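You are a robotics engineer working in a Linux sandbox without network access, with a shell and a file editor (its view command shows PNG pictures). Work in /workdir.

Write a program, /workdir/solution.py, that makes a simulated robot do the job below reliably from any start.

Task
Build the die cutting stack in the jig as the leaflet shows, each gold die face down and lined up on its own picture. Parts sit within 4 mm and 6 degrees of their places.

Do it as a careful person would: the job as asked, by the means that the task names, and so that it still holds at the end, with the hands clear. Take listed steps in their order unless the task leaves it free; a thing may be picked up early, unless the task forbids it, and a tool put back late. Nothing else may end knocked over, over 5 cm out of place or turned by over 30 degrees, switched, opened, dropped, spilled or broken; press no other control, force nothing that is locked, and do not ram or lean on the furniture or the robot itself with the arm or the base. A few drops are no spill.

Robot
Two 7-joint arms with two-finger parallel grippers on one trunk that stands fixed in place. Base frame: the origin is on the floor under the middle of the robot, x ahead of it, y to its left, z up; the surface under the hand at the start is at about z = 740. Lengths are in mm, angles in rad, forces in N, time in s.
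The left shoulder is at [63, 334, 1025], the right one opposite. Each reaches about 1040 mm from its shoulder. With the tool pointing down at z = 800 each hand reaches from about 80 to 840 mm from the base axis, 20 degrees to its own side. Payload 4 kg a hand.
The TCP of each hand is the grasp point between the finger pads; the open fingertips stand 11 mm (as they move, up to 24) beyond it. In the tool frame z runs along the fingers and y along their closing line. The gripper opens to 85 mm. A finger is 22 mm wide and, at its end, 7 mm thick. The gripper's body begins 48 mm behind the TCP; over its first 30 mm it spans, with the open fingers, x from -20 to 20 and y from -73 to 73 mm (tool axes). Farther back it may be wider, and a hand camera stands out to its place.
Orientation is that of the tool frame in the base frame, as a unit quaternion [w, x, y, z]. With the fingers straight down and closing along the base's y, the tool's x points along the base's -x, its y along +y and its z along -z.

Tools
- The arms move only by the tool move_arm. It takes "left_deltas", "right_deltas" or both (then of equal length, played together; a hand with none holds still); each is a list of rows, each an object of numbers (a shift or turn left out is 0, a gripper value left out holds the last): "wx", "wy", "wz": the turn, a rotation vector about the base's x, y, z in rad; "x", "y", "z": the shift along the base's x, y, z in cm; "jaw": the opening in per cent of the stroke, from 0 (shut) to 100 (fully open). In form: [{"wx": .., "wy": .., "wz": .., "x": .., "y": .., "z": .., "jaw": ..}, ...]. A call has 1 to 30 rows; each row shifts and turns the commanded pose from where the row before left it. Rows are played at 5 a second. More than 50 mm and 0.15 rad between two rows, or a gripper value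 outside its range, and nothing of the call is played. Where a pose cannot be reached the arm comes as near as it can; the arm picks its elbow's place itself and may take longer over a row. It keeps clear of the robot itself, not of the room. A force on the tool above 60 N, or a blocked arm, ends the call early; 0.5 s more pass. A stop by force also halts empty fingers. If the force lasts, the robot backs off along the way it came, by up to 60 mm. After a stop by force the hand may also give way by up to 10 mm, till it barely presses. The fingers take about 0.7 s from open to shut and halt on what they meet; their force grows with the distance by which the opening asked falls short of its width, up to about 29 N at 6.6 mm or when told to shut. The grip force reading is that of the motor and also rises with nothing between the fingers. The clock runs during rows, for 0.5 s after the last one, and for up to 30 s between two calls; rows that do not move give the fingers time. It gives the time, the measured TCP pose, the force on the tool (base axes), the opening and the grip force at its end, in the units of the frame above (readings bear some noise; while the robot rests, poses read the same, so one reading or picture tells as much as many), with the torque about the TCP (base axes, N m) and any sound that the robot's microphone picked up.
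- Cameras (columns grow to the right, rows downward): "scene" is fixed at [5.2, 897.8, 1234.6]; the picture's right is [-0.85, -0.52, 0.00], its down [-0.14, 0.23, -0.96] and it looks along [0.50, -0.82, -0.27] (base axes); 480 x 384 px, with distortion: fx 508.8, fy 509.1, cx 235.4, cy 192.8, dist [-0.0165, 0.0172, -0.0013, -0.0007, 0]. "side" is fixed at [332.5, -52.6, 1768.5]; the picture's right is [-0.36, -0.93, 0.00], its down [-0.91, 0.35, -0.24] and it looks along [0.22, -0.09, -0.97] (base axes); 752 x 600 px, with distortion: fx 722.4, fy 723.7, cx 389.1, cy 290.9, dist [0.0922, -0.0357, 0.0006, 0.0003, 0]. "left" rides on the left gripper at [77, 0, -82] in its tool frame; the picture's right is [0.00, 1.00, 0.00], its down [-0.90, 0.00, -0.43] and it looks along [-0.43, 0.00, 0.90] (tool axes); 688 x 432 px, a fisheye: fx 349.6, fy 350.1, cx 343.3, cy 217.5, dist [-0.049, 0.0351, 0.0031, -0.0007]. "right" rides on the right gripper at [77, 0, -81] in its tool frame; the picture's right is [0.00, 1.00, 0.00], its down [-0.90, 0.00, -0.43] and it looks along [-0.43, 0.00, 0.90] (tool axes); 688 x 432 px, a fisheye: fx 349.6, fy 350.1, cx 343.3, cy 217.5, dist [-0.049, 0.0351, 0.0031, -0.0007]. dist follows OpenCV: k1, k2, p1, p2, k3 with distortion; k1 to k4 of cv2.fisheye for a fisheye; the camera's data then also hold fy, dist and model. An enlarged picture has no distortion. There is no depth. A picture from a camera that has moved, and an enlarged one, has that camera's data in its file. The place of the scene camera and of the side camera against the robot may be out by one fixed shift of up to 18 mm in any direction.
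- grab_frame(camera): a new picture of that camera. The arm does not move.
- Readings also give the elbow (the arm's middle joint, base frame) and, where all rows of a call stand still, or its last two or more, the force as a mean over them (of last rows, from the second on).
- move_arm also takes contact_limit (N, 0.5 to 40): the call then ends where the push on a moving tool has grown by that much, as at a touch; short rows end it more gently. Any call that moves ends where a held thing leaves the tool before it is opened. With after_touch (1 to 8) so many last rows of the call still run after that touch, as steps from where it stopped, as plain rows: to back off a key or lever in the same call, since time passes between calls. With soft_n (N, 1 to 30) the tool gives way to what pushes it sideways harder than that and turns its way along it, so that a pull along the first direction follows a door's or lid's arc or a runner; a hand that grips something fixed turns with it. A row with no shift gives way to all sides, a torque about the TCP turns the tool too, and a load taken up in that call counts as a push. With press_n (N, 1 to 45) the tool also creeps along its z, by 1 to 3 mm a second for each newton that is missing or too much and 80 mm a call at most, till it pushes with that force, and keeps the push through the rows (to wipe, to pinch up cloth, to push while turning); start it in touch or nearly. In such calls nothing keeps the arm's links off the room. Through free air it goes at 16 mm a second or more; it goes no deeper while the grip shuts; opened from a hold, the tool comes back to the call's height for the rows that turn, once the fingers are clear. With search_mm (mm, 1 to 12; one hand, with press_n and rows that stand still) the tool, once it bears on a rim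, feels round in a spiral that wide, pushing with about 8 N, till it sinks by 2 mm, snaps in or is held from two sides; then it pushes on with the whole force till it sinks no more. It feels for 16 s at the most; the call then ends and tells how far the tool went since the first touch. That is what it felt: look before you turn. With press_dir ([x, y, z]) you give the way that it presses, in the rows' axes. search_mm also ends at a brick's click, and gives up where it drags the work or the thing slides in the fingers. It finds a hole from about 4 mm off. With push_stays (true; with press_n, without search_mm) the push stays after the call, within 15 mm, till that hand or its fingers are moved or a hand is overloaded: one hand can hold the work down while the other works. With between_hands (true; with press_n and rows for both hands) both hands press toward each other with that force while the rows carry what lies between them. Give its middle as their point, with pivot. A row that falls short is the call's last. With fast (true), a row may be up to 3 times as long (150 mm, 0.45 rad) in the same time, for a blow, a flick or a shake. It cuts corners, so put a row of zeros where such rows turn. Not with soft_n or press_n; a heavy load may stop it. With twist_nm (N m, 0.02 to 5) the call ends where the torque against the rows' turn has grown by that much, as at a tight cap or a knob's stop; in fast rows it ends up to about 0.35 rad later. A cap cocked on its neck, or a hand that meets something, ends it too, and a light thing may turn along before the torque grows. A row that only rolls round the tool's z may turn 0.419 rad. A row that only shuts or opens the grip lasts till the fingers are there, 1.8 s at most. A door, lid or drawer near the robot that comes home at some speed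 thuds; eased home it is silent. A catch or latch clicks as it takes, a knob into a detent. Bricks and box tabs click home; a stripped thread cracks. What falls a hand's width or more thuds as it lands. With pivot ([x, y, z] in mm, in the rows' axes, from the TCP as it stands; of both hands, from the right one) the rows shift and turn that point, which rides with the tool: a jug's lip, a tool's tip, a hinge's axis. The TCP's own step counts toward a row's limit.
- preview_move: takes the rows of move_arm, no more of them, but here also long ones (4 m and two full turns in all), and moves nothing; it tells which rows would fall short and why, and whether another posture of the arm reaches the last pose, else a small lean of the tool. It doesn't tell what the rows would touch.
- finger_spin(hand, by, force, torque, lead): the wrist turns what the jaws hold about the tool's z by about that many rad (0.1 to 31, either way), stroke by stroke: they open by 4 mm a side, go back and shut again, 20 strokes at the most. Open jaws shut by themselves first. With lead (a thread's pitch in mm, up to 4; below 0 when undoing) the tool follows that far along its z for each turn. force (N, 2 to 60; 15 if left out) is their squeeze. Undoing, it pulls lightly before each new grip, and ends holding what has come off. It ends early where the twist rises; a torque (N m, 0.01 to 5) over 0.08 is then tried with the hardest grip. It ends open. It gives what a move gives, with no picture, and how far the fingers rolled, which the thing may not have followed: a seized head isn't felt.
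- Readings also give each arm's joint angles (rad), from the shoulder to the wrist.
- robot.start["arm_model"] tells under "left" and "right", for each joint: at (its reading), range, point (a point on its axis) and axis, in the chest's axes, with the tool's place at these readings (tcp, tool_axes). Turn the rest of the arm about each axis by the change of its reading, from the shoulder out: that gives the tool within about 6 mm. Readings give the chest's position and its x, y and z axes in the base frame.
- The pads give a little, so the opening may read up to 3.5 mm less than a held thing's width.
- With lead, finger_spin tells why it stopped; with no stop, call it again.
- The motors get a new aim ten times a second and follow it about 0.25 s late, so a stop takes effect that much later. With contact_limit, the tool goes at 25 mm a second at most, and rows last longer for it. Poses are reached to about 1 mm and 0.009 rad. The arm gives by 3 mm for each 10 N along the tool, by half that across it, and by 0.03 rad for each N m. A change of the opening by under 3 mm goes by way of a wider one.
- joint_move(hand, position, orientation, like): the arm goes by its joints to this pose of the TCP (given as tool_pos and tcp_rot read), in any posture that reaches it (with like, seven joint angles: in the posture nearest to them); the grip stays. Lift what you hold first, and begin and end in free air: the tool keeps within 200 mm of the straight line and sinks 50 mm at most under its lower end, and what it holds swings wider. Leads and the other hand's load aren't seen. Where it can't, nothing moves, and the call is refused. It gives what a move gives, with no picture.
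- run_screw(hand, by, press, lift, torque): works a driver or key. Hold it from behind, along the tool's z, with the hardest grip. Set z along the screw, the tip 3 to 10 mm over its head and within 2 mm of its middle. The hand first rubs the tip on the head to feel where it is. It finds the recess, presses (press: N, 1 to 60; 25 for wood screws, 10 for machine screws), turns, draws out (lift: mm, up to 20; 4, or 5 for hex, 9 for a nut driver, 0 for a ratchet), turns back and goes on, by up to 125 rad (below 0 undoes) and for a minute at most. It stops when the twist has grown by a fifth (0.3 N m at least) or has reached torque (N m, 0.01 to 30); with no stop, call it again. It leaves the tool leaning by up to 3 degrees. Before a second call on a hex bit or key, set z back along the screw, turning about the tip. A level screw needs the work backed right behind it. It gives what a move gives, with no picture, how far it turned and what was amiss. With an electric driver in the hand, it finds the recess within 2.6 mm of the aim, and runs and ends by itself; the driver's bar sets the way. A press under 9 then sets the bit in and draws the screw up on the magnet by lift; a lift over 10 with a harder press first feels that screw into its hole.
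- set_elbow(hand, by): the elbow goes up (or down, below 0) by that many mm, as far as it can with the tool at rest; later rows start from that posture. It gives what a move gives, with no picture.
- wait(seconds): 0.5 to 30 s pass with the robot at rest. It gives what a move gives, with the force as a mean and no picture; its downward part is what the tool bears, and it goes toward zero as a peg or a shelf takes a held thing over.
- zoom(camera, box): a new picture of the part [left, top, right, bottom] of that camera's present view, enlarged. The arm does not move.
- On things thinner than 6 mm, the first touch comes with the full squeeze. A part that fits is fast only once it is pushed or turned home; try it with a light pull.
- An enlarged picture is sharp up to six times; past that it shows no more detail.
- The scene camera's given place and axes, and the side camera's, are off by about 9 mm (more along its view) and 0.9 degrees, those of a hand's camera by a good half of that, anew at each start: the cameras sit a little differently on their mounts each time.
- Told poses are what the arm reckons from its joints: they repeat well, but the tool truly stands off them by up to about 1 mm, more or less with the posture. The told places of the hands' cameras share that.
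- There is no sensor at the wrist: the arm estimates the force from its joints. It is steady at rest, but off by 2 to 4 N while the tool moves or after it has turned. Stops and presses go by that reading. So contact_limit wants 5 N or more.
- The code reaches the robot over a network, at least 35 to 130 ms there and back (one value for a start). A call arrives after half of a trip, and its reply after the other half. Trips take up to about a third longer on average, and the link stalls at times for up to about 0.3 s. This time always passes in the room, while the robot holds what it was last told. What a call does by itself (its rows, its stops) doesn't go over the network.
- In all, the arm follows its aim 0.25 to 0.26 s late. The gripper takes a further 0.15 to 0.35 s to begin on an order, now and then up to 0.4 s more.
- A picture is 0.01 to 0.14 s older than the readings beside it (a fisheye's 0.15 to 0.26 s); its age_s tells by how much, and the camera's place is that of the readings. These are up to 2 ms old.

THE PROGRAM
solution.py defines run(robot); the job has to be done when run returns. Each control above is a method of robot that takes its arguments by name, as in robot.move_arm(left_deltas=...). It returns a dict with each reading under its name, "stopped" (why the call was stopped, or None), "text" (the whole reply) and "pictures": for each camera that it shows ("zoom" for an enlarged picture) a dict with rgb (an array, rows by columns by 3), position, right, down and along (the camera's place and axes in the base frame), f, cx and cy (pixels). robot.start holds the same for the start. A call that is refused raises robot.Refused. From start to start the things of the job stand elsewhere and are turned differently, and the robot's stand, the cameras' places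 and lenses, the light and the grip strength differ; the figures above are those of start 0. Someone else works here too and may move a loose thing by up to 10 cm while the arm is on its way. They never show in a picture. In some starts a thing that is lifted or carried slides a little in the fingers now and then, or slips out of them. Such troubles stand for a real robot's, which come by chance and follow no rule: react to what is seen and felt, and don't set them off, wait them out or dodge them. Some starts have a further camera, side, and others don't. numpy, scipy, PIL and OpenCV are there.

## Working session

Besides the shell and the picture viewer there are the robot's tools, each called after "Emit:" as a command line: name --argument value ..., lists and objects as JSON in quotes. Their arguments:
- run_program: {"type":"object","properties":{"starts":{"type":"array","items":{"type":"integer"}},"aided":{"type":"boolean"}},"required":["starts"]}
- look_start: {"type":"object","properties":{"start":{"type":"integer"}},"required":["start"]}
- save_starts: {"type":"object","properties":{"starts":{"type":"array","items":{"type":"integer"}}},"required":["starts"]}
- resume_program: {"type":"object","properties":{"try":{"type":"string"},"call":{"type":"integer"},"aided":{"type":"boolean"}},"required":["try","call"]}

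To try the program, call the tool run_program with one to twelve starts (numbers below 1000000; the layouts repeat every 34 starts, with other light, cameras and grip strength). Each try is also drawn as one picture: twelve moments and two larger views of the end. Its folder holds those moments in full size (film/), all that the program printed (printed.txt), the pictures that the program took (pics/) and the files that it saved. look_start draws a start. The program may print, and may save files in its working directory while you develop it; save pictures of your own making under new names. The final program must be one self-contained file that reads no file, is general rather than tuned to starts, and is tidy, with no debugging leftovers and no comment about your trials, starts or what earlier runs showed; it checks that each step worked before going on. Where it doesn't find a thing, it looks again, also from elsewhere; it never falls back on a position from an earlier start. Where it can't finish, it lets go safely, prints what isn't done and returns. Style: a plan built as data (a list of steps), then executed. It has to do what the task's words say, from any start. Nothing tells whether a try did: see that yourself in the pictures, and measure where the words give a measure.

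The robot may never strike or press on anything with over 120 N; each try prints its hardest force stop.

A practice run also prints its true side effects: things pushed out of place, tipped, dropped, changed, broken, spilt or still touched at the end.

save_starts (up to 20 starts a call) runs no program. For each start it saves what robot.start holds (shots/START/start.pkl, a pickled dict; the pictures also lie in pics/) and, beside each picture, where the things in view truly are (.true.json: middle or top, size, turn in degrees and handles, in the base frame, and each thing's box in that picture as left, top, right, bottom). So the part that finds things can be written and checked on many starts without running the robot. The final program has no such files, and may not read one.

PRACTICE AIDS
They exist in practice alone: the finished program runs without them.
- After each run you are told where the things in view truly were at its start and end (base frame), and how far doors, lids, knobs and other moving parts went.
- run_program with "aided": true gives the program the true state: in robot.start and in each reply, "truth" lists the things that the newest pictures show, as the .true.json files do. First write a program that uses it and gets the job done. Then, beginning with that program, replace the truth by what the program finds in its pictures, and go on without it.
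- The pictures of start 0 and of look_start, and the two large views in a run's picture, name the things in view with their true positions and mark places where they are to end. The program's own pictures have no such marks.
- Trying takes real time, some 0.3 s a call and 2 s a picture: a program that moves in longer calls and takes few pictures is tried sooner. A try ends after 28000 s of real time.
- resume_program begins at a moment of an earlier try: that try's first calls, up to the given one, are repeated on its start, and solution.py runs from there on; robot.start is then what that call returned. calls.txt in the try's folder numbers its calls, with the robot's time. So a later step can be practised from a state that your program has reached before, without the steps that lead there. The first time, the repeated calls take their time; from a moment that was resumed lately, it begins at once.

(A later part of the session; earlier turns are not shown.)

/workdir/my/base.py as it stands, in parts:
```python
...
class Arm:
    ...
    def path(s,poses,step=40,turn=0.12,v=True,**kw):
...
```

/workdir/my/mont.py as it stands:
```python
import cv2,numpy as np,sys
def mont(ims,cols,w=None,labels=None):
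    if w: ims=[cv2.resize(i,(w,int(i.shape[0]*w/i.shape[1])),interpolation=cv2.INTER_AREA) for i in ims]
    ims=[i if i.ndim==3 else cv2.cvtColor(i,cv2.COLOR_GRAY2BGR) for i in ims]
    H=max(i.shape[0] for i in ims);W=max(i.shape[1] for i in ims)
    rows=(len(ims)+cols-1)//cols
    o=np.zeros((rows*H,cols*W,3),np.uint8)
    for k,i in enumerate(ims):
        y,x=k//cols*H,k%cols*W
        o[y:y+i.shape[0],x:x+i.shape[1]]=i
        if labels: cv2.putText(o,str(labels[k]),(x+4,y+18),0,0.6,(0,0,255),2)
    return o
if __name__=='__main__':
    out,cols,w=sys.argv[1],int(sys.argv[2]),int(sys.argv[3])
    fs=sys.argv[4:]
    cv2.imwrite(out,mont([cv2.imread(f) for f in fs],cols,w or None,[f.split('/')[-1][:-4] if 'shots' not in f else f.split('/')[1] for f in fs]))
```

View /workdir/my/a.png

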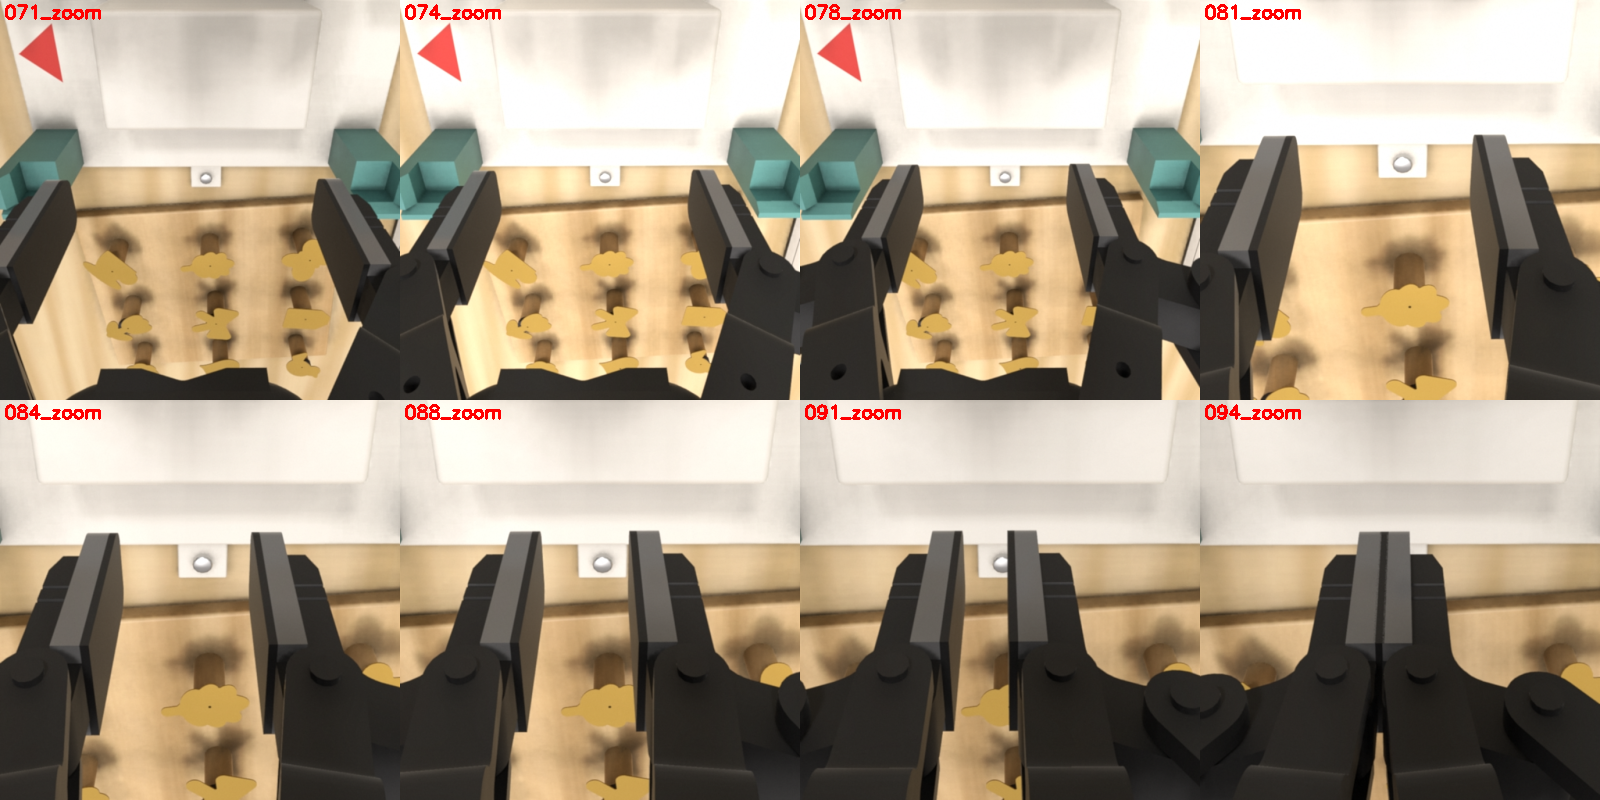

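```bash
cd /workdir; mkdir -p src; cat > src/20_geometry.py <<'E'


# ---------------------------------------------------------------- geometry

def shift(x=0.0, y=0.0, z=0.0):
    pose = np.eye(4)
    pose[:3, 3] = x, y, z
    return pose


def turn(x=0.0, y=0.0, z=0.0):
    """The pose that turns by a rotation vector given in degrees."""
    pose = np.eye(4)
    pose[:3, :3] = cv2.Rodrigues(np.radians([float(x), float(y), float(z)]))[0]
    return pose


def nudge(six):
    return shift(*six[:3]) @ turn(*six[3:6])


def level_pose(x, y, z, yaw):
    return shift(x, y, z) @ turn(z=yaw)


def rotvec(pose):
    return Rotation.from_matrix(pose[:3, :3]).as_rotvec(degrees=True)


def yaw_of(pose):
    return np.degrees(np.arctan2(pose[1, 0], pose[0, 0]))


def wrap(degrees, period=360.0):
    return (degrees + period / 2) % period - period / 2


def apart(a, b):
    """Distance in mm and angle in degrees between two poses."""
    return norm(a[:3, 3] - b[:3, 3]), norm(rotvec(inv(a) @ b))


def carry(pose, points):
    return np.asarray(points, float) @ pose[:3, :3].T + pose[:3, 3]


def unit(vectors):
    return vectors / np.maximum(norm(vectors, axis=-1, keepdims=True), 1e-9)


def at_height(points, z=0.0):
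    points = np.asarray(points, float)
    return np.concatenate([points, np.full(points.shape[:-1] + (1,), z)], -1)


def segment(a, b, step, margin=0.0):
    """Edge samples along a line: rows of a point and the edge's direction."""
    a, b = np.asarray(a, float), np.asarray(b, float)
    length, way = norm(b - a), unit(b - a)
    along = np.linspace(margin, length - margin, max(2, int((length - 2 * margin) / step) + 1))
    return np.c_[a + along[:, None] * way, np.tile(way, (len(along), 1))]


def polygon_edges(corners, step, margin=0.0):
    return np.vstack([segment(a, b, step, margin)
                      for a, b in zip(corners, np.roll(corners, -1, 0))])


def carry_edges(pose, edges):
    return np.c_[carry(pose, edges[:, :3]), edges[:, 3:] @ pose[:3, :3].T]
E
cat > src/30_pictures.py <<'E'


# ---------------------------------------------------------------- pictures

def sample(image, pixels):
    """The image at fractional pixel places; zero outside of it."""
    pixels = np.nan_to_num(np.clip(pixels, -1e4, 1e4)).astype(np.float32)
    flat = pixels.reshape(len(pixels), -1, 2)
    values = cv2.remap(image, flat[..., 0], flat[..., 1], cv2.INTER_LINEAR)
    return values.reshape(pixels.shape[:-1] + image.shape[2:])


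class View:
    """An undistorted picture of a hand camera; `mount` corrects the camera's told pose."""

    def __init__(self, picture, mount):
        self.rgb = np.asarray(picture["rgb"], np.float32)
        self.smooth = cv2.GaussianBlur(self.rgb, (0, 0), 0.8)
        self.focal = picture["f"]
        self.centre = np.array([picture["cx"], picture["cy"]])
        self.told = shift(*picture["position"])
        axes = np.array([picture["right"], picture["down"], picture["along"]]).T
        self.told[:3, :3] = Rotation.from_matrix(axes).as_matrix()
        self.pose = self.told @ mount
        self.clear = np.zeros(self.rgb.shape[:2], np.float32)
        self.clear[3:-3, 3:-3] = 1

    def project(self, points):
        local = (np.asarray(points, float) - self.pose[:3, 3]) @ self.pose[:3, :3]
        return local[..., :2] / np.maximum(local[..., 2:], 1.0) * self.focal + self.centre

    def pixels_per_mm(self, points):
        depth = (np.asarray(points, float) - self.pose[:3, 3]) @ self.pose[:3, 2]
        return self.focal / np.maximum(depth, 1.0)

    def on_level(self, pixels, z):
        rays = at_height((np.asarray(pixels, float) - self.centre) / self.focal, 1.0)
        rays = rays @ self.pose[:3, :3].T
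        return self.pose[:3, 3] + rays * (z - self.pose[2, 3]) / rays[..., 2:]

    def project_edges(self, edges):
        """Pixel places of edge samples and the normals of the edges there."""
        pixels = self.project(edges[:, :3])
        way = unit(self.project(edges[:, :3] + 0.1 * edges[:, 3:]) - pixels)
        return pixels, np.c_[-way[:, 1], way[:, 0]]

    def cover(self, solids):
        """The mask of what convex solids, each given by its corners, cover."""
        mask = np.zeros(self.clear.shape, np.uint8)
        for corners in solids:
            pixels = np.clip(self.project(corners), -2e4, 2e4)
            hull = cv2.convexHull(np.round(pixels * 8).astype(np.int32))
            cv2.fillConvexPoly(mask, hull, 1, shift=3)
        return mask.astype(np.float32)

    def hide(self, solids):
        self.clear = self.clear * (1 - self.cover(solids))

    def sees(self, points):
        return sample(self.clear, self.project(points)) > 0.99


def silhouette(view, edges, solids):
    """Picks the edge samples on the outline of the solids; tells which normals point out."""
    mask = view.cover(solids)
    pixels, normals = view.project_edges(edges)
    ahead = sample(mask, pixels + 1.6 * normals)
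    behind = sample(mask, pixels - 1.6 * normals)
    return np.where(abs(behind - ahead) > 0.9, np.sign(behind - ahead), 0)


def colour_change(slope):
    return norm(slope, axis=-1)


def seek_edges(view, edges, reach, strength, floor):
    """Finds the picture's strongest edge within `reach` mm across each sample."""
    pixels, normals = view.project_edges(edges)
    span = int(np.clip(reach * np.median(view.pixels_per_mm(edges[:, :3])), 2, 60)) + 2
    steps = np.arange(-span, span + 1.0)
    line = pixels[:, None] + steps[:, None] * normals[:, None]
    side = np.c_[normals[:, 1], -normals[:, 0]][:, None]
    profile = sum(sample(view.smooth, line + k * side) for k in (-1.5, 0, 1.5)) / 3
    power = strength((profile[:, 2:] - profile[:, :-2]) / 2)
    before, middle, after = power[:, :-2], power[:, 1:-1], power[:, 2:]
    peaks = (middle >= before) & (middle > after) & (middle > floor)
    peaks &= sample(view.clear, line[:, 2:-2]) > 0.99
    nearness = 1 - 0.5 * (steps[2:-2] / span) ** 2
    pick = np.arange(len(edges)), np.argmax(peaks * middle * nearness, 1)
    bend = np.minimum(before[pick] - 2 * middle[pick] + after[pick], -1e-6)
    offset = steps[2:-2][pick[1]] + (before[pick] - after[pick]) / (2 * bend)
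    return peaks[pick], pixels + offset[:, None] * normals, normals


Fit = namedtuple("Fit", "values share shares")


def fit_edges(views, models, place, spread, reaches, strength=colour_change, floor=3.0):
    """Fits parameters so that modelled edges fall on the edges in the pictures.

    `models` holds the edge samples for each view and `place(values, k)` gives their pose for
    view k. The values start at zero and are expected to stay within about `spread`. The result
    tells which share of the visible samples found an edge within the last of the `reaches`.
    """
    spread = np.asarray(spread, float)
    values = np.zeros(len(spread))

    def misses(trial, matches):
        parts = []
        for k, (points, found, normals, scale) in enumerate(matches):
            points = carry(place(trial, k), points)
            parts.append(((views[k].project(points) - found) * normals).sum(1) / scale)
        return parts

    for reach in reaches:
        matches, visible = [], []
        for k, (view, model) in enumerate(zip(views, models)):
            edges = carry_edges(place(values, k), model)
            seen = view.sees(edges[:, :3])
            good, found, normals = seek_edges(view, edges, reach, strength, floor)
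            good &= seen
            matches.append((model[good, :3], found[good], normals[good],
                            view.pixels_per_mm(edges[good, :3])))
            visible.append(seen.sum())
        for _ in range(5):
            miss = np.concatenate(misses(values, matches))
            slopes = np.stack([(np.concatenate(misses(values + step, matches)) - miss) / 1e-3
                               for step in 1e-3 * np.eye(len(values))], 1)
            weighted = slopes.T / ((reach / 4) ** 2 + miss ** 2) / 10
            values = values - np.linalg.solve(weighted @ slopes + np.diag(spread ** -2),
                                              weighted @ miss + values / spread ** 2)
    hits = np.array([(abs(part) < reaches[-1]).sum() for part in misses(values, matches)])
    counts = np.maximum(visible, [len(model) / 3 for model in models])
    return Fit(values, hits.sum() / counts.sum(), hits / counts)
E
cat > src/00_head.py <<'E'
"""Builds the die cutting stack in the jig: plate, topper sheet, nine dies, shim, plate.

The left hand takes the flat parts from the rack and lays them down like a closing lid; the
right hand sets the dies and watches the left one's work. Everything is found with the two hand
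cameras, which are first calibrated on the jig. Lengths are in mm and angles in degrees; a pose
is a 4 x 4 matrix in the base frame.
"""
from collections import namedtuple
from itertools import product

import cv2
import numpy as np
from numpy.linalg import inv, norm
from scipy.spatial.transform import Rotation
E
cat > my/lib.py <<'E'
import glob,pickle,json,sys
sys.path.insert(0,'/workdir/my')
for _f in sorted(glob.glob('/workdir/src/*.py')): exec(compile(open(_f).read(),_f,'exec'))
from mont import mont
np.set_printoptions(precision=2, suppress=True, linewidth=170)
def pic(f):
    f=f[:-4] if f.endswith('.png') else f
    d=json.load(open(f+'.json')); d['rgb']=cv2.imread(f+'.png')[...,::-1].copy(); return d
def draw(v,pts=(),col=(255,0,0),im=None,r=1):
    im=np.ascontiguousarray(np.clip(v.rgb*(0.6+0.4*v.clear[...,None]),0,255).astype(np.uint8)[...,::-1]) if im is None else im
    if len(pts):
        for u in v.project(np.asarray(pts)[:,:3]):
            if abs(u).max()<5000: cv2.circle(im,(int(u[0]*16),int(u[1]*16)),int(r*16),col,-1,cv2.LINE_AA,4)
    return im
E
cat > my/fitjig2.py <<'E'
from lib import *
from scipy.optimize import least_squares
pics=[l[-1] for l in pickle.load(open('runs/007_start2/log.pkl','rb')) if l[0]=='jig']+[l[-1] for l in pickle.load(open('runs/005_start2/log.pkl','rb')) if l[0] in('jig','post')][:20]
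P={'xi': 93.3, 'yi': 56.3, 'xw': 115.3, 'yw': 78.3, 'xt': 119.3, 'yt': 82.3, 'xo': 123.3, 'yo': 86.3, 'zb': 746, 'zl': 787.5, 'zc': 800, 'zt': 805.5, 't0': 122.5, 't1': 97.5, 't2': 19.7,'xb':123.3,'yb':86.3,'zo':805.5}
def model(p):
    E=[];
    for sx,sy in product((1,-1),(1,-1)):
        for s in ["xi,yi,zb;xi,yi,zl","xi,yi,zb;xb,yi,zb","xi,yi,zb;xi,yb,zb","xb,yi,zb;xb,yi,zl","xi,yb,zb;xi,yb,zl","xb,yb,zb;xb,yb,zl","xb,yi,zb;xb,yb,zb","xi,yb,zb;xb,yb,zb","xi,yi,zl;xw,yi,zl","xi,yi,zl;xi,yw,zl","xw,yi,zl;xw,yw,zl","xi,yw,zl;xw,yw,zl","xw,yi,zc;xw,yw,zc","xi,yw,zc;xw,yw,zc","xt,yi,zt;xt,yw,zt","xi,yt,zt;xb,yt,zt","xo,yi,zo;xo,yw,zo","xi,yo,zo;xb,yo,zo"]:
            a,b=[np.array(eval(t,p))*[sx,sy,1] for t in s.split(';')]
            E.append(np.c_[a+np.linspace(.15,.85,6)[:,None]*(b-a),np.tile(unit(b-a),(6,1))])
    t=np.array([[-p['t0'],0,p['zb']],[-p['t1'],p['t2'],p['zb']],[-p['t1'],-p['t2'],p['zb']]])
    for a,b in zip(t,np.roll(t,1,0)): E.append(np.c_[a+np.linspace(.1,.9,15)[:,None]*(b-a),np.tile(unit(b-a),(15,1))])
    return np.vstack(E)
def inside(q,p):
    x,y,z=abs(q[...,0]),abs(q[...,1]),q[...,2]; e=.15
    box=(x>p['xi']+e)&(x<p['xb']-e)&(y>p['yi']+e)&(y<p['yb']-e)&(z<p['zt']-e)
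    k=np.clip((z-p['zc'])/(p['zt']-p['zc']),0,1)*4
    return box&((z<p['zl']-e)|(x>p['xw']+k+e)|(y>p['yw']+k+e))
x=np.r_[3.7,-1.5,-5.4,-.06,.26,.4,0,631,-160,.5,list(P.values())]
V=[View(d,np.eye(4)) for d in pics]; f0=[v.focal for v in V]
for v in V: v.clear*=cv2.erode(((v.smooth.max(2)>120)|(v.smooth[...,1]-v.smooth[...,0]>10)).astype(np.uint8),np.ones((9,9)))
def setup(x):
    for v,f in zip(V,f0): v.pose=v.told@nudge(x[:6]); v.focal=f*(1+x[6]/100)
    p=dict(zip(P,x[10:])); return p,level_pose(x[7],x[8],0,x[9])
for reach in (2.5,1.5,1,.7,.7):
    p,J=setup(x); m=model(p); M=[]
    for v in V:
        c=carry(inv(J),v.pose[:3,3]); q=m[:,None,:3]+unit(c-m[:,:3])[:,None]*np.arange(.5,80,.5)[:,None]
        e=carry_edges(J,m); g,f,n=seek_edges(v,e,reach,colour_change,3); g&=~inside(q,p).any(1); M.append((g,f[g],n[g],v.pixels_per_mm(e[g,:3])))
    def res(x,sp=0):
        p,J=setup(x); e=carry(J,model(p)[:,:3]); o=[((v.project(e[g])-f)*n).sum(1)/s for v,(g,f,n,s) in zip(V,M)]
        return o if sp else np.concatenate(o)
    x=least_squares(res,x,loss='soft_l1',f_scale=reach/4,x_scale='jac').x
    print(x[:10],np.median(abs(res(x))))
print({k:round(float(v),2) for k,v in zip(P,x[10:])}); print(np.array([np.median(abs(o)) for o in res(x,1)]))
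np.save('my/cal2.npy',x[:10])
E
python3 my/fitjig2.py
```

```text
[   2.93   -2.03   -5.91   -0.14    0.39    0.29   -0.08  631.4  -159.98    0.07] 0.17554141089779368
[   2.92   -2.05   -5.88   -0.14    0.4     0.27   -0.05  631.46 -160.03    0.03] 0.14076787375947775
[   2.93   -2.07   -5.82   -0.13    0.4     0.27   -0.05  631.47 -160.03    0.03] 0.13109442161654883
[   2.94   -2.07   -5.8    -0.13    0.4     0.26   -0.04  631.48 -160.03    0.04] 0.12786731777019894
[   2.94   -2.06   -5.8    -0.13    0.4     0.26   -0.04  631.48 -160.03    0.04] 0.1272626742954746
{'xi': 93.38, 'yi': 56.37, 'xw': 115.39, 'yw': 78.25, 'xt': 119.39, 'yt': 82.37, 'xo': 123.52, 'yo': 86.51, 'zb': 746.72, 'zl': 788.5, 'zc': 800.46, 'zt': 806.58, 't0': 122.89, 't1': 97.75, 't2': 19.7, 'xb': 123.44, 'yb': 86.39, 'zo': 806.49}
[0.13 0.1  0.24 0.15 0.15 0.12 0.12 0.08 0.13 0.18 0.18 0.2  0.08 0.16 0.17 0.25 0.13 0.09 0.15 0.05 0.12 0.04 0.11 0.45 0.08 0.16 0.11]
```

```bash
cd /workdir
cat > src/35_search.py <<'E'


class Raster:
    """A square of places on a level, in which patterns are searched."""

    def __init__(self, centre, half, step):
        ticks = np.arange(-half, half + step / 2, step)
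        self.places = np.stack(np.meshgrid(centre[0] + ticks, centre[1] + ticks), -1)
        self.step = step

    def picture(self, view, z):
        """The level z as seen from straight above, and where it is visible."""
        points = at_height(self.places, z)
        pixels = view.project(points)
        blur = max(0.8, 0.4 * self.step * np.median(view.pixels_per_mm(points)))
        return (sample(cv2.GaussianBlur(view.rgb, (0, 0), blur), pixels),
                sample(view.clear, pixels) > 0.99)

    def edge_maps(self, view, z, contrast=3.0):
        """Cosine and sine of twice the edges' direction, fading where there is no edge."""
        image, seen = self.picture(view, z)
        across, down = (cv2.Sobel(image, -1, *order, scale=1 / 8) for order in ((1, 0), (0, 1)))
        maps = np.stack([(down ** 2 - across ** 2).sum(-1), -2 * (across * down).sum(-1),
                         (down ** 2 + across ** 2).sum(-1)], -1)
        maps *= cv2.erode(seen.astype(np.uint8), np.ones((5, 5)))[..., None]
        maps = cv2.GaussianBlur(maps, (0, 0), 0.7)
        return maps[..., :2] / (maps[..., 2:] + contrast ** 2)

    def correlate(self, maps, points, weights):
        """For every place, the weighted sum of the maps at the points around it."""
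        cells = np.round(np.asarray(points)[:, :2] / self.step).astype(int)
        half, size = abs(cells).max(), len(self.places)
        total = np.zeros((size, size), np.float32)
        for layer, column in zip(np.moveaxis(maps, -1, 0), np.transpose(weights)):
            padded = np.pad(layer, half)
            for (x, y), weight in zip(cells + half, column):
                total += np.float32(weight) * padded[y:y + size, x:x + size]
        return total

    def match_edges(self, maps, edges, yaw):
        edges = carry_edges(turn(z=yaw), edges)
        twice = 2 * np.arctan2(edges[:, 4], edges[:, 3])
        return self.correlate(maps, edges, np.c_[np.cos(twice), np.sin(twice)] / len(edges))

    def peaks(self, score, yaws, count=1, spacing=20.0):
        """The best places of `score(yaw)` as (score, x, y, yaw), the best first."""
        best = np.full(self.places.shape[:2], -np.inf)
        best_yaw = np.zeros(best.shape)
        for yaw in yaws:
            scores = score(yaw)
            best_yaw[scores > best] = yaw
            best = np.maximum(best, scores)
        found = []
        for _ in range(count):
            cell = np.unravel_index(np.argmax(best), best.shape)
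            found.append((best[cell], *self.places[cell], best_yaw[cell]))
            best[norm(self.places - self.places[cell], axis=-1) < spacing] = -np.inf
        return found
E
cat > src/40_jig.py <<'E'


# ---------------------------------------------------------------- seeing the jig

def prism(profile, axis, start, end):
    """Corners and edge samples of a profile of (across, z) drawn out along x (0) or y (1)."""
    faces = [np.insert(np.array(profile, float), axis, at, 1) for at in (start, end)]
    edges = [polygon_edges(face, 3.0, 1.5) for face in faces]
    edges += [segment(a, b, 3.0, 1.5) for a, b in zip(*faces)]
    return np.vstack(faces), np.vstack(edges)


def jig_solids():
    """The corner posts and the arrow as convex solids, with samples of their edges."""
    def wall(axis):
        return [(POCKET[axis], 0), (POCKET[axis], WALL_HEIGHT),
                (POCKET[axis] + LEAD_IN, POST_HEIGHT), (POST_OUTER[axis], POST_HEIGHT),
                (POST_OUTER[axis], 0)]

    foot = [(POST_INNER[1], -LEDGE_HEIGHT), (POST_INNER[1], 0),
            (POST_OUTER[1], 0), (POST_OUTER[1], -LEDGE_HEIGHT)]
    post = [prism(foot, 0, POST_INNER[0], POST_OUTER[0]),
            prism(wall(1), 0, POST_INNER[0], POST_OUTER[0]),
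            prism(wall(0), 1, POST_INNER[1], POCKET[1])]
    arrow = at_height(ARROW, -LEDGE_HEIGHT)
    solids, edges = [arrow], [polygon_edges(arrow, 2.0, 2.0)]
    for (corners, samples), x, y in product(post, (1, -1), (1, -1)):
        solids.append(corners * [x, y, 1])
        edges.append(samples * [x, y, 1, x, y, 1])
    return solids, np.vstack(edges)


def spot_jig(view):
    """The jig's rough pose from its four teal posts and its red arrow, or None."""
    raster = Raster(WORK_CENTRE, 480, 3.0)
    z = TABLE_Z + JIG_BASE + LEDGE_HEIGHT

    def tint(height, first, second, full):
        image = raster.picture(view, height)[0]
        excess = (image[..., first].min(-1) - image[..., second].max(-1)) / (image.max(-1) + 20)
        return cv2.blur(np.clip(excess / full, 0, 1), (3, 3))

    maps = np.stack([tint(z, [1, 2], [0], 0.15), tint(z - LEDGE_HEIGHT, [0], [1, 2], 0.4)], -1)
    x, y = (POST_INNER + POST_OUTER) / 2
    pattern = np.array([(x * i, y * j, 0.2 if i * j else -0.12, 0)
                        for i, j in product((-1, 0, 1), repeat=2)] + [(*ARROW.mean(0), 0, 0.2)])
    points = at_height(pattern[:, :2])
    (score, x, y, yaw), = raster.peaks(
        lambda a: raster.correlate(maps, carry(turn(z=a), points), pattern[:, 2:]),
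        np.arange(-180, 180, 3))
    return level_pose(x, y, z, yaw) if score > 0.65 else None


def fit_jig(views, jig, mount, reaches, mount_spread):
    """Refines the jig's pose and the camera's mount together; also tells how well they fit."""
    solids, edges = jig_solids()
    for reach in reaches:
        models = []
        for view in views:
            view.pose = view.told @ mount
            side = silhouette(view, carry_edges(jig, edges), [carry(jig, s) for s in solids])
            models.append(np.c_[edges[:, :3], edges[:, 3:] * side[:, None]][side != 0])

        def place(values, k):
            camera = views[k].pose
            return camera @ inv(nudge(values[6:])) @ inv(camera) @ jig @ nudge(values)

        fit = fit_edges(views, models, place, [20, 20, 5, 0.1, 0.1, 5, *mount_spread], [reach],
                        lambda slope: slope[..., 0] + slope[..., 1])
        jig, mount = jig @ nudge(fit.values), mount @ nudge(fit.values[6:])
    return jig, mount, fit.shares.min()
E
cat > src/10_parts.py <<'E'

# ---------------------------------------------------------------- the things

TABLE_Z = 740.0
WORK_CENTRE = (620.0, -80.0)

# The jig's frame: origin in the middle of the pocket's floor, x away from the red arrow, z up.
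JIG_BASE, LEDGE_HEIGHT, WALL_HEIGHT, POST_HEIGHT, LEAD_IN = 6.0, 42.0, 12.0, 18.0, 4.0
POST_INNER = np.array([93.4, 56.4])
POCKET = np.array([115.4, 78.4])
POST_OUTER = np.array([123.4, 86.4])
ARROW = np.array([(-122.9, 0.0), (-97.7, 19.7), (-97.7, -19.7)])
E
cat >> my/lib.py <<'E'
def undist(d,f=None,size=None):
    K=np.array([[d['f'],0,d['cx']],[0,d['fy'],d['cy']],[0,0,1.]]); h,w=d['rgb'].shape[:2]; f=f or d['f']; w,h=size or (w,h)
    N=np.array([[f,0,w/2],[0,f,h/2],[0,0,1.]])
    m=(cv2.fisheye.initUndistortRectifyMap if d['model']=='fisheye' else cv2.initUndistortRectifyMap)(K,np.array(d['dist'],float),np.eye(3),N,(w,h),cv2.CV_32FC1)
    return dict(d,rgb=cv2.remap(d['rgb'],*m,cv2.INTER_LINEAR),f=f,cx=w/2,cy=h/2)
def truth(s):
    th={}
    for c in ['side','scene','left','right']:
        for t in json.load(open(f'/workdir/shots/{s}/pics/000_{c}.true.json'))['things']: th[(t['name'],tuple(t['centre']))]=t
    return list(th.values())
E
cat > my/t.py <<'E'
from lib import *
import time
J={}
for s in range(34):
    st=pickle.load(open(f'shots/{s}/start.pkl','rb')); t=time.time()
    v=View(undist(st['pictures']['side']),np.eye(4)); j=spot_jig(v)
    if j is None:
        v=View(undist(st['pictures']['right'],300,(900,600)),np.eye(4)); j=spot_jig(v)
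    if j is None: print(s,None); continue
    J[s]=j
    sh=[t for t in truth(s) if 'sheet' in t['name']][0]
    far=max(norm(carry(j,[48,y,335])-[63,-334,1025]) for y in (48,))
    dd=max(norm(np.array(t['centre'])+[0,0,330]-[63,-334,1025]) for t in truth(s) if t['name'].endswith(' die'))
    print(s,j[:2,3],round(yaw_of(j)),'reach',round(far),round(dd),'sheet',carry(inv(j),sh['centre'])[:2].round(),round(sh['yaw']+90-yaw_of(j)),end=' | ' if s%2==0 else '\n')
print(time.time()-t)
pickle.dump(J,open('my/jigs.pkl','wb'))
E
python3 my/t.py
cat > my/outl.py <<'E'
from lib import *
x=np.load('my/cal2.npy'); T={t['name']:t for t in truth(2)}
ims=[];out={}
for l in pickle.load(open('runs/007_start2/log.pkl','rb')):
    if l[0] not in T: continue
    t=T[l[0]]; v=View(l[-1],nudge(x[:6])); P=level_pose(*t['centre'][:2],777.2,t['yaw'])
    g=np.arange(-30,30,.1); X,Y=np.meshgrid(g,-g); im=sample(v.smooth,v.project(carry(P,np.stack([X,Y,0*X],-1))))
    mk=np.zeros(X.shape,np.int32); mk[np.hypot(X,Y)>28.5]=2; mk[(abs(X)>t['size'][0]/2+2.5)|(abs(Y)>t['size'][1]/2+2.5)]=2
    yl=im[...,1]-im[...,2]; mk[cv2.erode((yl<62).astype(np.uint8)*(im[...,1]<230),np.ones((13,13)))>0]=2
    fg=cv2.erode(((yl>78)|(im[...,1]>240)).astype(np.uint8),np.ones((15,15))); mk[fg>0]=1
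    cv2.watershed(im.astype(np.uint8),mk)
    c=max(cv2.findContours((mk==1).astype(np.uint8),cv2.RETR_EXTERNAL,cv2.CHAIN_APPROX_NONE)[0],key=len)[:,0].astype(float)
    from scipy.ndimage import gaussian_filter1d as gf
    c=gf(c,3,axis=0,mode='wrap'); p=np.c_[c[:,0]*.1-30,30-c[:,1]*.1]
    e=np.c_[at_height(p),at_height(unit(np.roll(p,-3,0)-np.roll(p,3,0)))]
    gd,f,n=seek_edges(v,carry_edges(P,e),.4,colour_change,2); q=carry(inv(P),v.on_level(f,777.2))[:,:2]; q[~gd]=p[~gd]; q=gf(q,2,axis=0,mode='wrap')
    mid=(q.max(0)+q.min(0))/2
    a=cv2.approxPolyDP(q.astype(np.float32),.2,True)[:,0]
    r=cv2.GaussianBlur(im[...,0],(0,0),3); ins=cv2.erode(cv2.fillPoly(np.zeros(X.shape,np.uint8),[c.astype(np.int32)],1),np.ones((15,15))); r[ins==0]=999; k=np.unravel_index(r.argmin(),r.shape)
    out[l[0][:-4]]=dict(dense=q-mid,poly=a-mid,hole=np.array([X[k],Y[k]])-mid)
    print(l[0],t['size'],np.ptp(q,axis=0),mid,len(a),out[l[0][:-4]]['hole'])
    b=np.ascontiguousarray(im.astype(np.uint8)[...,::-1]); cv2.polylines(b,[np.c_[(a[:,0]+30)*10,(30-a[:,1])*10].round().astype(np.int32)],True,(255,0,0),1); ims.append(b)
pickle.dump(out,open('my/outlines.pkl','wb'))
cv2.imwrite('my/a.png',mont(ims,5,300))
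E
python3 my/outl.py
```

```text
0 [ 635. -107.] 0 reach 685 644 sheet [-44. 181.] -5 | 1 [737. -86.] 0 reach 786 706 sheet [ -3. 219.] 29
2 [ 623. -164.] 0 reach 653 679 sheet [ 68. 200.] 7 | 3 [ 683. -101.] 0 reach 731 673 sheet [-10. 156.] 4
4 [ 725. -227.] 0 reach 733 679 sheet [-47. 246.] -21 | 5 [ 683. -143.] 3 reach 715 702 sheet [-65. 157.] -13
6 [635. -56.] 0 reach 707 660 sheet [ 37. 245.] 27 | 7 [ 686. -176.] 0 reach 709 695 sheet [ 35. 212.] 10
8 [716.  -8.] -3 reach 801 727 sheet [-27. 204.] 22 | 9 [650.   1.] 0 reach 748 673 sheet [-54. 195.] -16
10 [629. -59.] 0 reach 701 670 sheet [-41. 197.] -8 | 11 [650. -17.] 0 reach 739 679 sheet [-84. 240.] -1
12 [ 689. -164.] 0 reach 715 715 sheet [-118.  194.] -21 | 13 [ 668. -173.] -3 reach 694 700 sheet [-21. 162.] 12
14 [ 584. -140.] 3 reach 625 608 sheet [-68. 164.] -15 | 15 [692. -62.] 0 reach 755 633 sheet [ 14. 218.] 29
16 [698. -77.] 0 reach 754 682 sheet [-37. 168.] -13 | 17 [ 680. -164.] -6 reach 710 683 sheet [-60. 206.] 34
18 [ 572. -170.] 0 reach 604 577 sheet [-107.  220.] -23 | 19 [ 689. -125.] 3 reach 726 718 sheet [-10. 231.] -11
20 [632. -47.] -180 reach 582 631 sheet [ -66. -210.] 180 | 21 [ 626. -161.] 0 reach 657 655 sheet [ 19. 234.] -18
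22 [566. -71.] -3 reach 641 544 sheet [ 21. 174.] -1 | 23 [ 737. -224.] -3 reach 747 716 sheet [-90. 219.] 6
24 [722. -92.] 0 reach 770 710 sheet [-61. 190.] -33 | 25 [590. -38.] 0 reach 677 647 sheet [ 46. 266.] 30
26 [ 629. -176.] 0 reach 655 648 sheet [ -6. 194.] 30 | 27 [ 686. -173.] 0 reach 710 715 sheet [ 33. 206.] 32
28 [581. -17.] 0 reach 681 590 sheet [-48. 267.] -11 | 29 [ 638. -119.] -3 reach 685 614 sheet [-45. 231.] 7
30 [ 737. -164.] 0 reach 761 686 sheet [-50. 195.] 4 | 31 [ 626. -107.] 0 reach 677 698 sheet [-87. 208.] -32
32 [641. -98.] 0 reach 694 621 sheet [ 18. 169.] 14 | 33 [671.  10.] 0 reach 770 706 sheet [-18. 129.] -3
0.27792787551879883
wild rose die [34.0, 39.0, 1.0] [34.8  39.15] [-0.77 -0.71] 49 [-0.13  1.11]
butterfly die [42.0, 33.0, 1.0] [42.58 33.68] [ 1.03 -1.4 ] 52 [0.07 0.6 ]
tulip die [30.0, 44.0, 1.0] [29.72 43.44] [-1.47 -0.5 ] 57 [-0.03  0.8 ]
heart die [42.0, 36.0, 1.0] [41.76 36.57] [-0.76 -1.06] 35 [0.06 3.86]
teacup die [42.0, 29.0, 1.0] [42.12 28.99] [-1.98 -0.68] 41 [-0.02  0.38]
bow die [41.0, 36.0, 1.0] [41.79 36.64] [-0.39 -1.36] 49 [-0.01  1.46]
bluebird die [44.0, 29.0, 1.0] [43.65 29.2 ] [-1.03 -0.74] 42 [-0.67 -0.26]
oak leaf die [30.0, 43.0, 1.0] [29.44 42.81] [-0.72 -1.41] 47 [0.02 2.31]
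gift tag die [26.0, 38.0, 1.0] [26.13 38.99] [-0.82 -1.59] 14 [ 0.02 -1.21]
```

View /workdir/my/a.png

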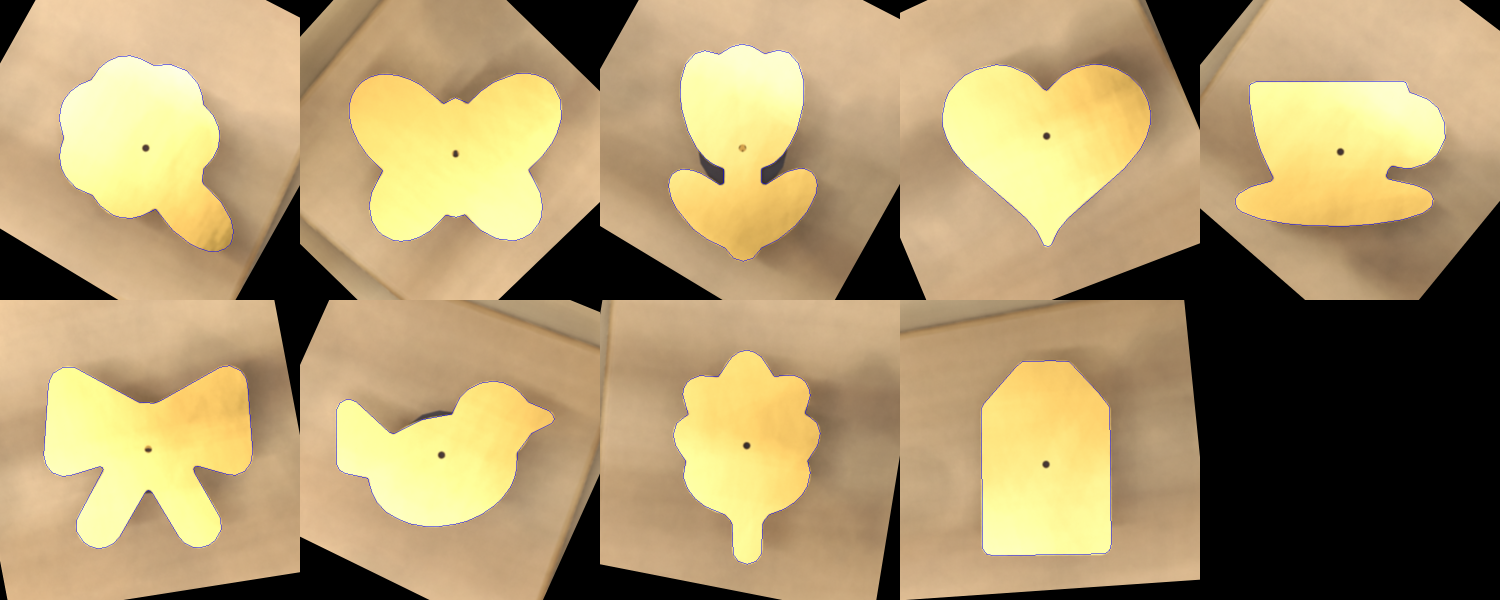

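```bash
cd /workdir
cat > src/50_hand.py <<'E'


# ---------------------------------------------------------------- the hands

class Trouble(Exception):
    """A step did not go as planned."""


class Stopped(Trouble):
    """The robot ended a move early."""


def tip_reach(gap):
    """How far the fingertips stand beyond the TCP at this opening."""
    return TIP_SHUT - FINGER_LINK + np.sqrt(FINGER_LINK ** 2 - (gap / 2 - 5.0) ** 2)


def tool_boxes(gap):
    """The hand and wrist as boxes (low corner, high corner) in the tool frame."""
    tip, inner = tip_reach(gap), gap / 2
    boxes = [((-38, -45, -145), (38, 45, -66)), ((-20, -73, -95), (20, 73, -48)),
             ((-46, -46, -355), (46, 46, -140)), ((30, -25, -125), (112, 25, -70))]
    for half, outer, back, front in ((11, 8, tip - 38, tip), (8, 16, tip - 38, tip - 6),
                                     (20, 22, tip - 46, tip - 37), (20, 38, tip - 60, tip - 45),
                                     (20, 50, -50, tip - 59)):
        outer = min(inner + outer, 73)
        boxes += [((-half, inner, back), (half, outer, front)),
                  ((-half, -outer, back), (half, -inner, front))]
    return np.array(boxes, float)


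def box_corners(low, high):
    return np.array(list(product(*zip(low, high))), float)


def pointing_down(x, y, z, yaw):
    return level_pose(x, y, z, yaw) @ turn(y=180)


class Hand:
    """One arm with its gripper and its camera."""

    def __init__(self, robot, side):
        self.robot, self.side = robot, side
        self.sign = 1 if side == "left" else -1
        self.shoulder = np.array(SHOULDER) * [1, self.sign, 1]
        self.note(robot.start)
        self.aim = self.pose
        self.lens = (robot.start["pictures"].get(side)
                     or robot.grab_frame(camera=side)["pictures"][side])
        self.camera = inv(self.pose) @ View(self.lens, np.eye(4)).pose
        self.mount = np.eye(4)
        self.jig = None

    def note(self, reply):
        w, x, y, z = reply[self.side + "_tcp_rot"]
        self.pose = shift(*reply[self.side + "_tool_pos"])
        self.pose[:3, :3] = Rotation.from_quat([x, y, z, w]).as_matrix()
        self.gap = reply[self.side + "_finger_gap"]
        self.force = np.array(reply[self.side + "_contact_force"])
        self.joints = np.array(reply[self.side + "_joint angles"])

    def rows(self, poses, step, swing):
        """Rows from the present aim through the poses, `step` mm and `swing` degrees at most."""
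        rows, last = [], self.aim
        for pose in poses:
            way, spin = pose[:3, 3] - last[:3, 3], rotvec(pose @ inv(last))
            count = max(1, int(np.ceil(max(norm(way) / step, norm(spin) / swing))))
            numbers = np.r_[way / 10, np.radians(spin)] / count
            rows += [dict(zip(("x", "y", "z", "wx", "wy", "wz"), numbers.tolist()))
                     for _ in range(count)]
            last = pose
        return rows

    def play(self, rows, goal, **options):
        for first in range(0, len(rows), 30):
            reply = self.robot.move_arm(**{self.side + "_deltas": rows[first:first + 30]},
                                        **options)
            self.note(reply)
            if reply["stopped"]:
                self.aim = self.pose
                raise Stopped(f"the {self.side} hand stopped: {reply['stopped']}")
        self.aim = goal
        distance, angle = apart(self.pose, goal)
        if distance > 4 or angle > 2.5:
            self.aim = self.pose
            raise Trouble(f"the {self.side} hand fell short by {distance:.0f} mm, {angle:.0f} deg")

    def move(self, *poses, step=30.0, swing=6.0, jaw=None, **options):
        """Goes through the poses; the fingers go evenly to the opening `jaw` on the way."""
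        rows = self.rows(poses, step, swing)
        if jaw is not None:
            for row, gap in zip(rows, np.linspace(self.gap, jaw, len(rows) + 1)[1:]):
                row["jaw"] = float(np.clip(100 * gap / STROKE, 0, 100))
        self.play(rows + [{"x": 0.0}] * 2, poses[-1], **options)

    def settle(self, goal, tolerance=0.4):
        """Takes out what is left between the measured pose and the goal."""
        for _ in range(3):
            distance, angle = apart(self.pose, goal)
            if distance < tolerance and angle < 0.2:
                return
            aim = turn(*0.8 * rotvec(goal @ inv(self.pose))) @ self.aim
            aim[:3, 3] = self.aim[:3, 3] + 0.8 * (goal[:3, 3] - self.pose[:3, 3])
            self.move(aim)

    def set_jaw(self, gap, step=STROKE):
        count = int(np.ceil(abs(gap - self.gap) / step + 1e-6))
        gaps = np.linspace(self.gap, gap, count + 1)[1:]
        rows = [{"jaw": float(np.clip(100 * g / STROKE, 0, 100))} for g in gaps]
        self.play(rows + [{"x": 0.0}] * 2, self.aim)

    def swing_to(self, pose, posture):
        """Goes to the pose by the joints, in the posture nearest to the given one."""
        x, y, z, w = Rotation.from_matrix(pose[:3, :3]).as_quat().tolist()
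        self.note(self.robot.joint_move(hand=self.side, position=pose[:3, 3].tolist(),
                                        orientation=[w, x, y, z], like=list(posture)))
        self.aim = self.pose

    def can_follow(self, *poses):
        reply = self.robot.preview_move(**{self.side + "_deltas": self.rows(poses, 1e3, 1e3)})
        return "would fall short" not in reply["text"]

    def stretch(self, pose):
        """How far the wrist is from the shoulder at this pose of the tool."""
        return norm(carry(pose, (0, 0, -WRIST_LENGTH)) - self.shoulder)

    def viewpoint(self, target, distance, yaw, slant, offset=0.0):
        """A tool pose within reach that shows the target `offset` degrees below the picture's
        middle, along a line `slant` degrees off the vertical."""
        bearing = unit(np.array(target[:2]) - self.shoulder[:2])
        for lean in range(0, 60, 2):
            pose = (shift(*target) @ turn(bearing[1] * lean, -bearing[0] * lean) @ turn(z=yaw)
                    @ turn(y=-slant) @ shift(z=distance) @ turn(y=180 + CAMERA_PITCH + offset)
                    @ shift(*-self.camera[:3, 3]))
            if self.stretch(pose) < EASY_STRETCH:
                break
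        return pose

    def solids(self, margin=3.0):
        return [carry(self.pose, box_corners(low - margin, high + margin))
                for low, high in tool_boxes(self.gap)]

    def look(self, target, radius):
        """An enlarged picture of what lies within `radius` mm of the target."""
        local = carry(inv(self.pose @ self.camera @ self.mount), target)
        local[2] = max(local[2], 20.0)
        ends = (local[:2] + radius * np.array([(-1, -0.1), (1, 0.1)])) / local[2]
        angle = np.arctan(norm(ends, axis=1, keepdims=True))
        bent = angle * (1 + sum(k * angle ** (2 * n + 2) for n, k in enumerate(self.lens["dist"])))
        pixels = unit(ends) * bent * self.lens["f"] + [self.lens["cx"], self.lens["cy"]]
        size = np.array(self.lens["rgb"].shape[1::-1])
        low = np.clip(pixels.min(0), 0, size - 12)
        high = np.clip(pixels.max(0), low + 12, size)
        reply = self.robot.zoom(camera=self.side, box=[int(v) for v in (*low, *high)])
        view = View(reply["pictures"]["zoom"], self.mount)
        solids = self.solids(1.0 if self.jig is not None else 5.0)
        view.hide([solids[1]] + solids[4:])
        return view
E
cat > src/12_robot.py <<'E'

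# ---------------------------------------------------------------- the robot

SHOULDER = (63.0, 334.0, 1025.0)
WRIST_LENGTH = 309.5
EASY_STRETCH = 700.0
STROKE = 85.0
TIP_SHUT, FINGER_LINK = 24.5, 57.15
CAMERA_PITCH = 25.5
HOME_POSTURE = (0.0, 0.3, 0.0, 1.5, 0.0, 1.3, 1.57)
E
cat > my/dev.py <<'E'

import pickle,time
np.set_printoptions(precision=2, suppress=True, linewidth=170)
LOG=open('log.txt','w')
def P(*a):
    print(*a,file=LOG); LOG.flush()
class Spy:
    def __init__(s,robot):
        s.r=robot; s.start=robot.start; s.Refused=robot.Refused; s.truth=robot.start.get('truth'); s.n=0; s.last=robot.start
    def __getattr__(s,k):
        def f(**kw):
            s.n+=1; r=getattr(s.r,k)(**kw)
            if r.get('truth') and r['pictures']: s.truth=r['truth']
            if 'time_s' in r: s.last=r
            if r.get('stopped'): P('  STOP',s.n,k,r['stopped'])
            for key in r:
                if 'sound' in key or 'heard' in key: P('  SOUND',s.n,key,r[key])
            return r
        return f
    def tr(s,name): return [t for t in s.truth if name in t['name']]
    def show(s,*names):
        for n in names:
            for t in s.tr(n): P('    T',t['name'],t['centre'],t['yaw'],t['tilt'],t['foot_top_z'])
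def six(p): return np.r_[p[:3,3],rotvec(p)]
E
cat > my/mk.sh <<'E'
#!/bin/bash
cd /workdir; cat src/*.py my/dev.py "$@" > solution.py
E
chmod +x my/mk.sh
cat > my/e_cal.py <<'E'
def cal(robot):
    L,R=Hand(robot,'left'),Hand(robot,'right')
    for h in (L,R):
        h.move(shift(z=max(0,1100-h.pose[2,3]))@h.pose)
        h.swing_to(pointing_down(420,380*h.sign,1100,90*h.sign),HOME_POSTURE)
    R.move(R.viewpoint((640,-100,780),430,-60,20,-8))
    jig=spot_jig(R.look((640,-100,780),400)); P('spot',six(jig))
    for h in (R,L):
        V=[]
        for d,yaw,sl in ((400,30,25),(290,20,15),(300,90,5),(310,160,5)):
            h.move(h.viewpoint(jig[:3,3],d,yaw*h.sign,sl,-10)); V.append(h.look(jig[:3,3],175)); P(six(h.pose),h.joints)
        jig,h.mount,sh=fit_jig(V,jig,h.mount,[12,8,5,3,2,1,1],[6,6,6,.7,.7,.7]); h.jig=jig
        P(h.side,six(jig),six(h.mount),sh,robot.n)
        h.move(pointing_down(420,380*h.sign,1100,90*h.sign))
    return L,R
E
cat > my/e1.py <<'E'
def run(robot):
    robot=Spy(robot); L,R=cal(robot)
    # hand shape
    L.move(shift(500,100,1080)@turn(x=-90)@pointing_down(0,0,0,180)); 
    R.move(shift(480,-250,1100)@turn(x=60)@pointing_down(0,0,0,-90))
    robot.zoom(camera='scene',box=[0,0,480,384]); robot.zoom(camera='side',box=[0,200,450,600]); P(six(L.pose),L.joints)
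    R.move(pointing_down(420,-380,1100,-90))
    robot.grab_frame(camera='side')
    t=robot.tr('sheet')[0]; top=level_pose(*t['centre'][:2],t['foot_top_z'][1],t['yaw']+90)
    g=top@pointing_down(0,0,24-15,180)
    L.move(shift(z=120)@g,jaw=25); L.move(g,step=15); L.set_jaw(0); P(L.gap,L.force,L.joints)
    L.move(shift(z=200)@g,step=15); P(L.gap,L.force)
    p=L.jig@shift(0,60,230)@turn(x=-60)@pointing_down(0,0,0,180)
    L.move(p); P(six(L.pose))
    c=carry(p,[0,0,85]); R.move(R.viewpoint(c,200,-90,-35,0)); R.look(c,100); robot.show('sheet'); P(c,robot.n)
    robot.zoom(camera='scene',box=[100,50,400,300])
    L.move(shift(z=200)@g); L.move(shift(z=40)@g)
E
my/mk.sh my/e_cal.py my/e1.py
```

```text
(no output)
```

Emit:
run_program --starts '[6]' --aided true

```text
start 6: the program crashed; ended at 69 s after 34 calls; force stops 0; side effects: ds topper is still touched; picture: runs/008_start6/film.png
truly, at the start (base frame, mm): green cutting plate middle [649.0, 234.0, 827.0], turned -63.0 degrees; garden topper sheet middle [672.0, 189.0, 826.0], turned -63.0 degrees; wild rose die middle [541.0, -431.0, 776.0], turned -74.0 degrees; butterfly die middle [718.0, -311.0, 776.0], turned -149.0 degrees; tulip die middle [552.0, -360.0, 776.0], turned -74.0 degrees; heart die middle [616.0, -440.0, 776.0], turned -126.0 degrees; teacup die middle [563.0, -289.0, 776.0], turned -64.0 degrees; bow die middle [629.0, -371.0, 776.0], turned -114.0 degrees; bluebird die middle [697.0, -455.0, 776.0], turned -79.0 degrees; oak leaf die middle [639.0, -300.0, 776.0], turned -94.0 degrees; gift tag die middle [709.0, -383.0, 776.0], turned -109.0 degrees; milky shim middle [627.0, 278.0, 827.0], turned -63.0 degrees; green cutting plate middle [605.0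, 323.0, 827.0], turned -63.0 degrees; plate rack middle [639.0, 254.0, 759.0], turned -63.0 degrees; die board middle [630.0, -371.0, 758.0], turned -99.0 degrees
truly, at the end (base frame, mm): green cutting plate middle [649.0, 234.0, 827.0], turned -63.0 degrees; garden topper sheet middle [672.0, 188.0, 1009.0], turned 66.0 degrees; wild rose die middle [541.0, -431.0, 776.0], turned -74.0 degrees; butterfly die middle [718.0, -311.0, 776.0], turned -149.0 degrees; tulip die middle [552.0, -360.0, 776.0], turned -74.0 degrees; heart die middle [616.0, -440.0, 776.0], turned -126.0 degrees; teacup die middle [563.0, -289.0, 776.0], turned -64.0 degrees; bow die middle [629.0, -371.0, 776.0], turned -114.0 degrees; bluebird die middle [697.0, -455.0, 776.0], turned -79.0 degrees; oak leaf die middle [639.0, -300.0, 776.0], turned -94.0 degrees; gift tag die middle [709.0, -383.0, 776.0], turned -109.0 degrees; milky shim middle [627.0, 278.0, 827.0], turned -63.0 degrees; green cutting plate middle [605.0, 323.0, 827.0], turned -63.0 degrees; plate rack middle [639.0, 254.0, 759.0], turned -63.0 degrees; die board middle [630.0, -371.0, 758.0], turned -99.0 degrees
Traceback (most recent call last):
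  File "solution.py", line 579, in run
    L.move(shift(z=200)@g,step=15); P(L.gap,L.force)
    ~~~~~~^^^^^^^^^^^^^^^^^^^^^^^^
  File "solution.py", line 464, in move
    self.play(rows + [{"x": 0.0}] * 2, poses[-1], **options)
    ~~~~~~~~~^^^^^^^^^^^^^^^^^^^^^^^^^^^^^^^^^^^^^^^^^^^^^^^
  File "solution.py", line 456, in play
    raise Trouble(f"the {self.side} hand fell short by {distance:.0f} mm, {angle:.0f} deg")
<run_path>.Trouble: the left hand fell short by 18 mm, 0 deg
```

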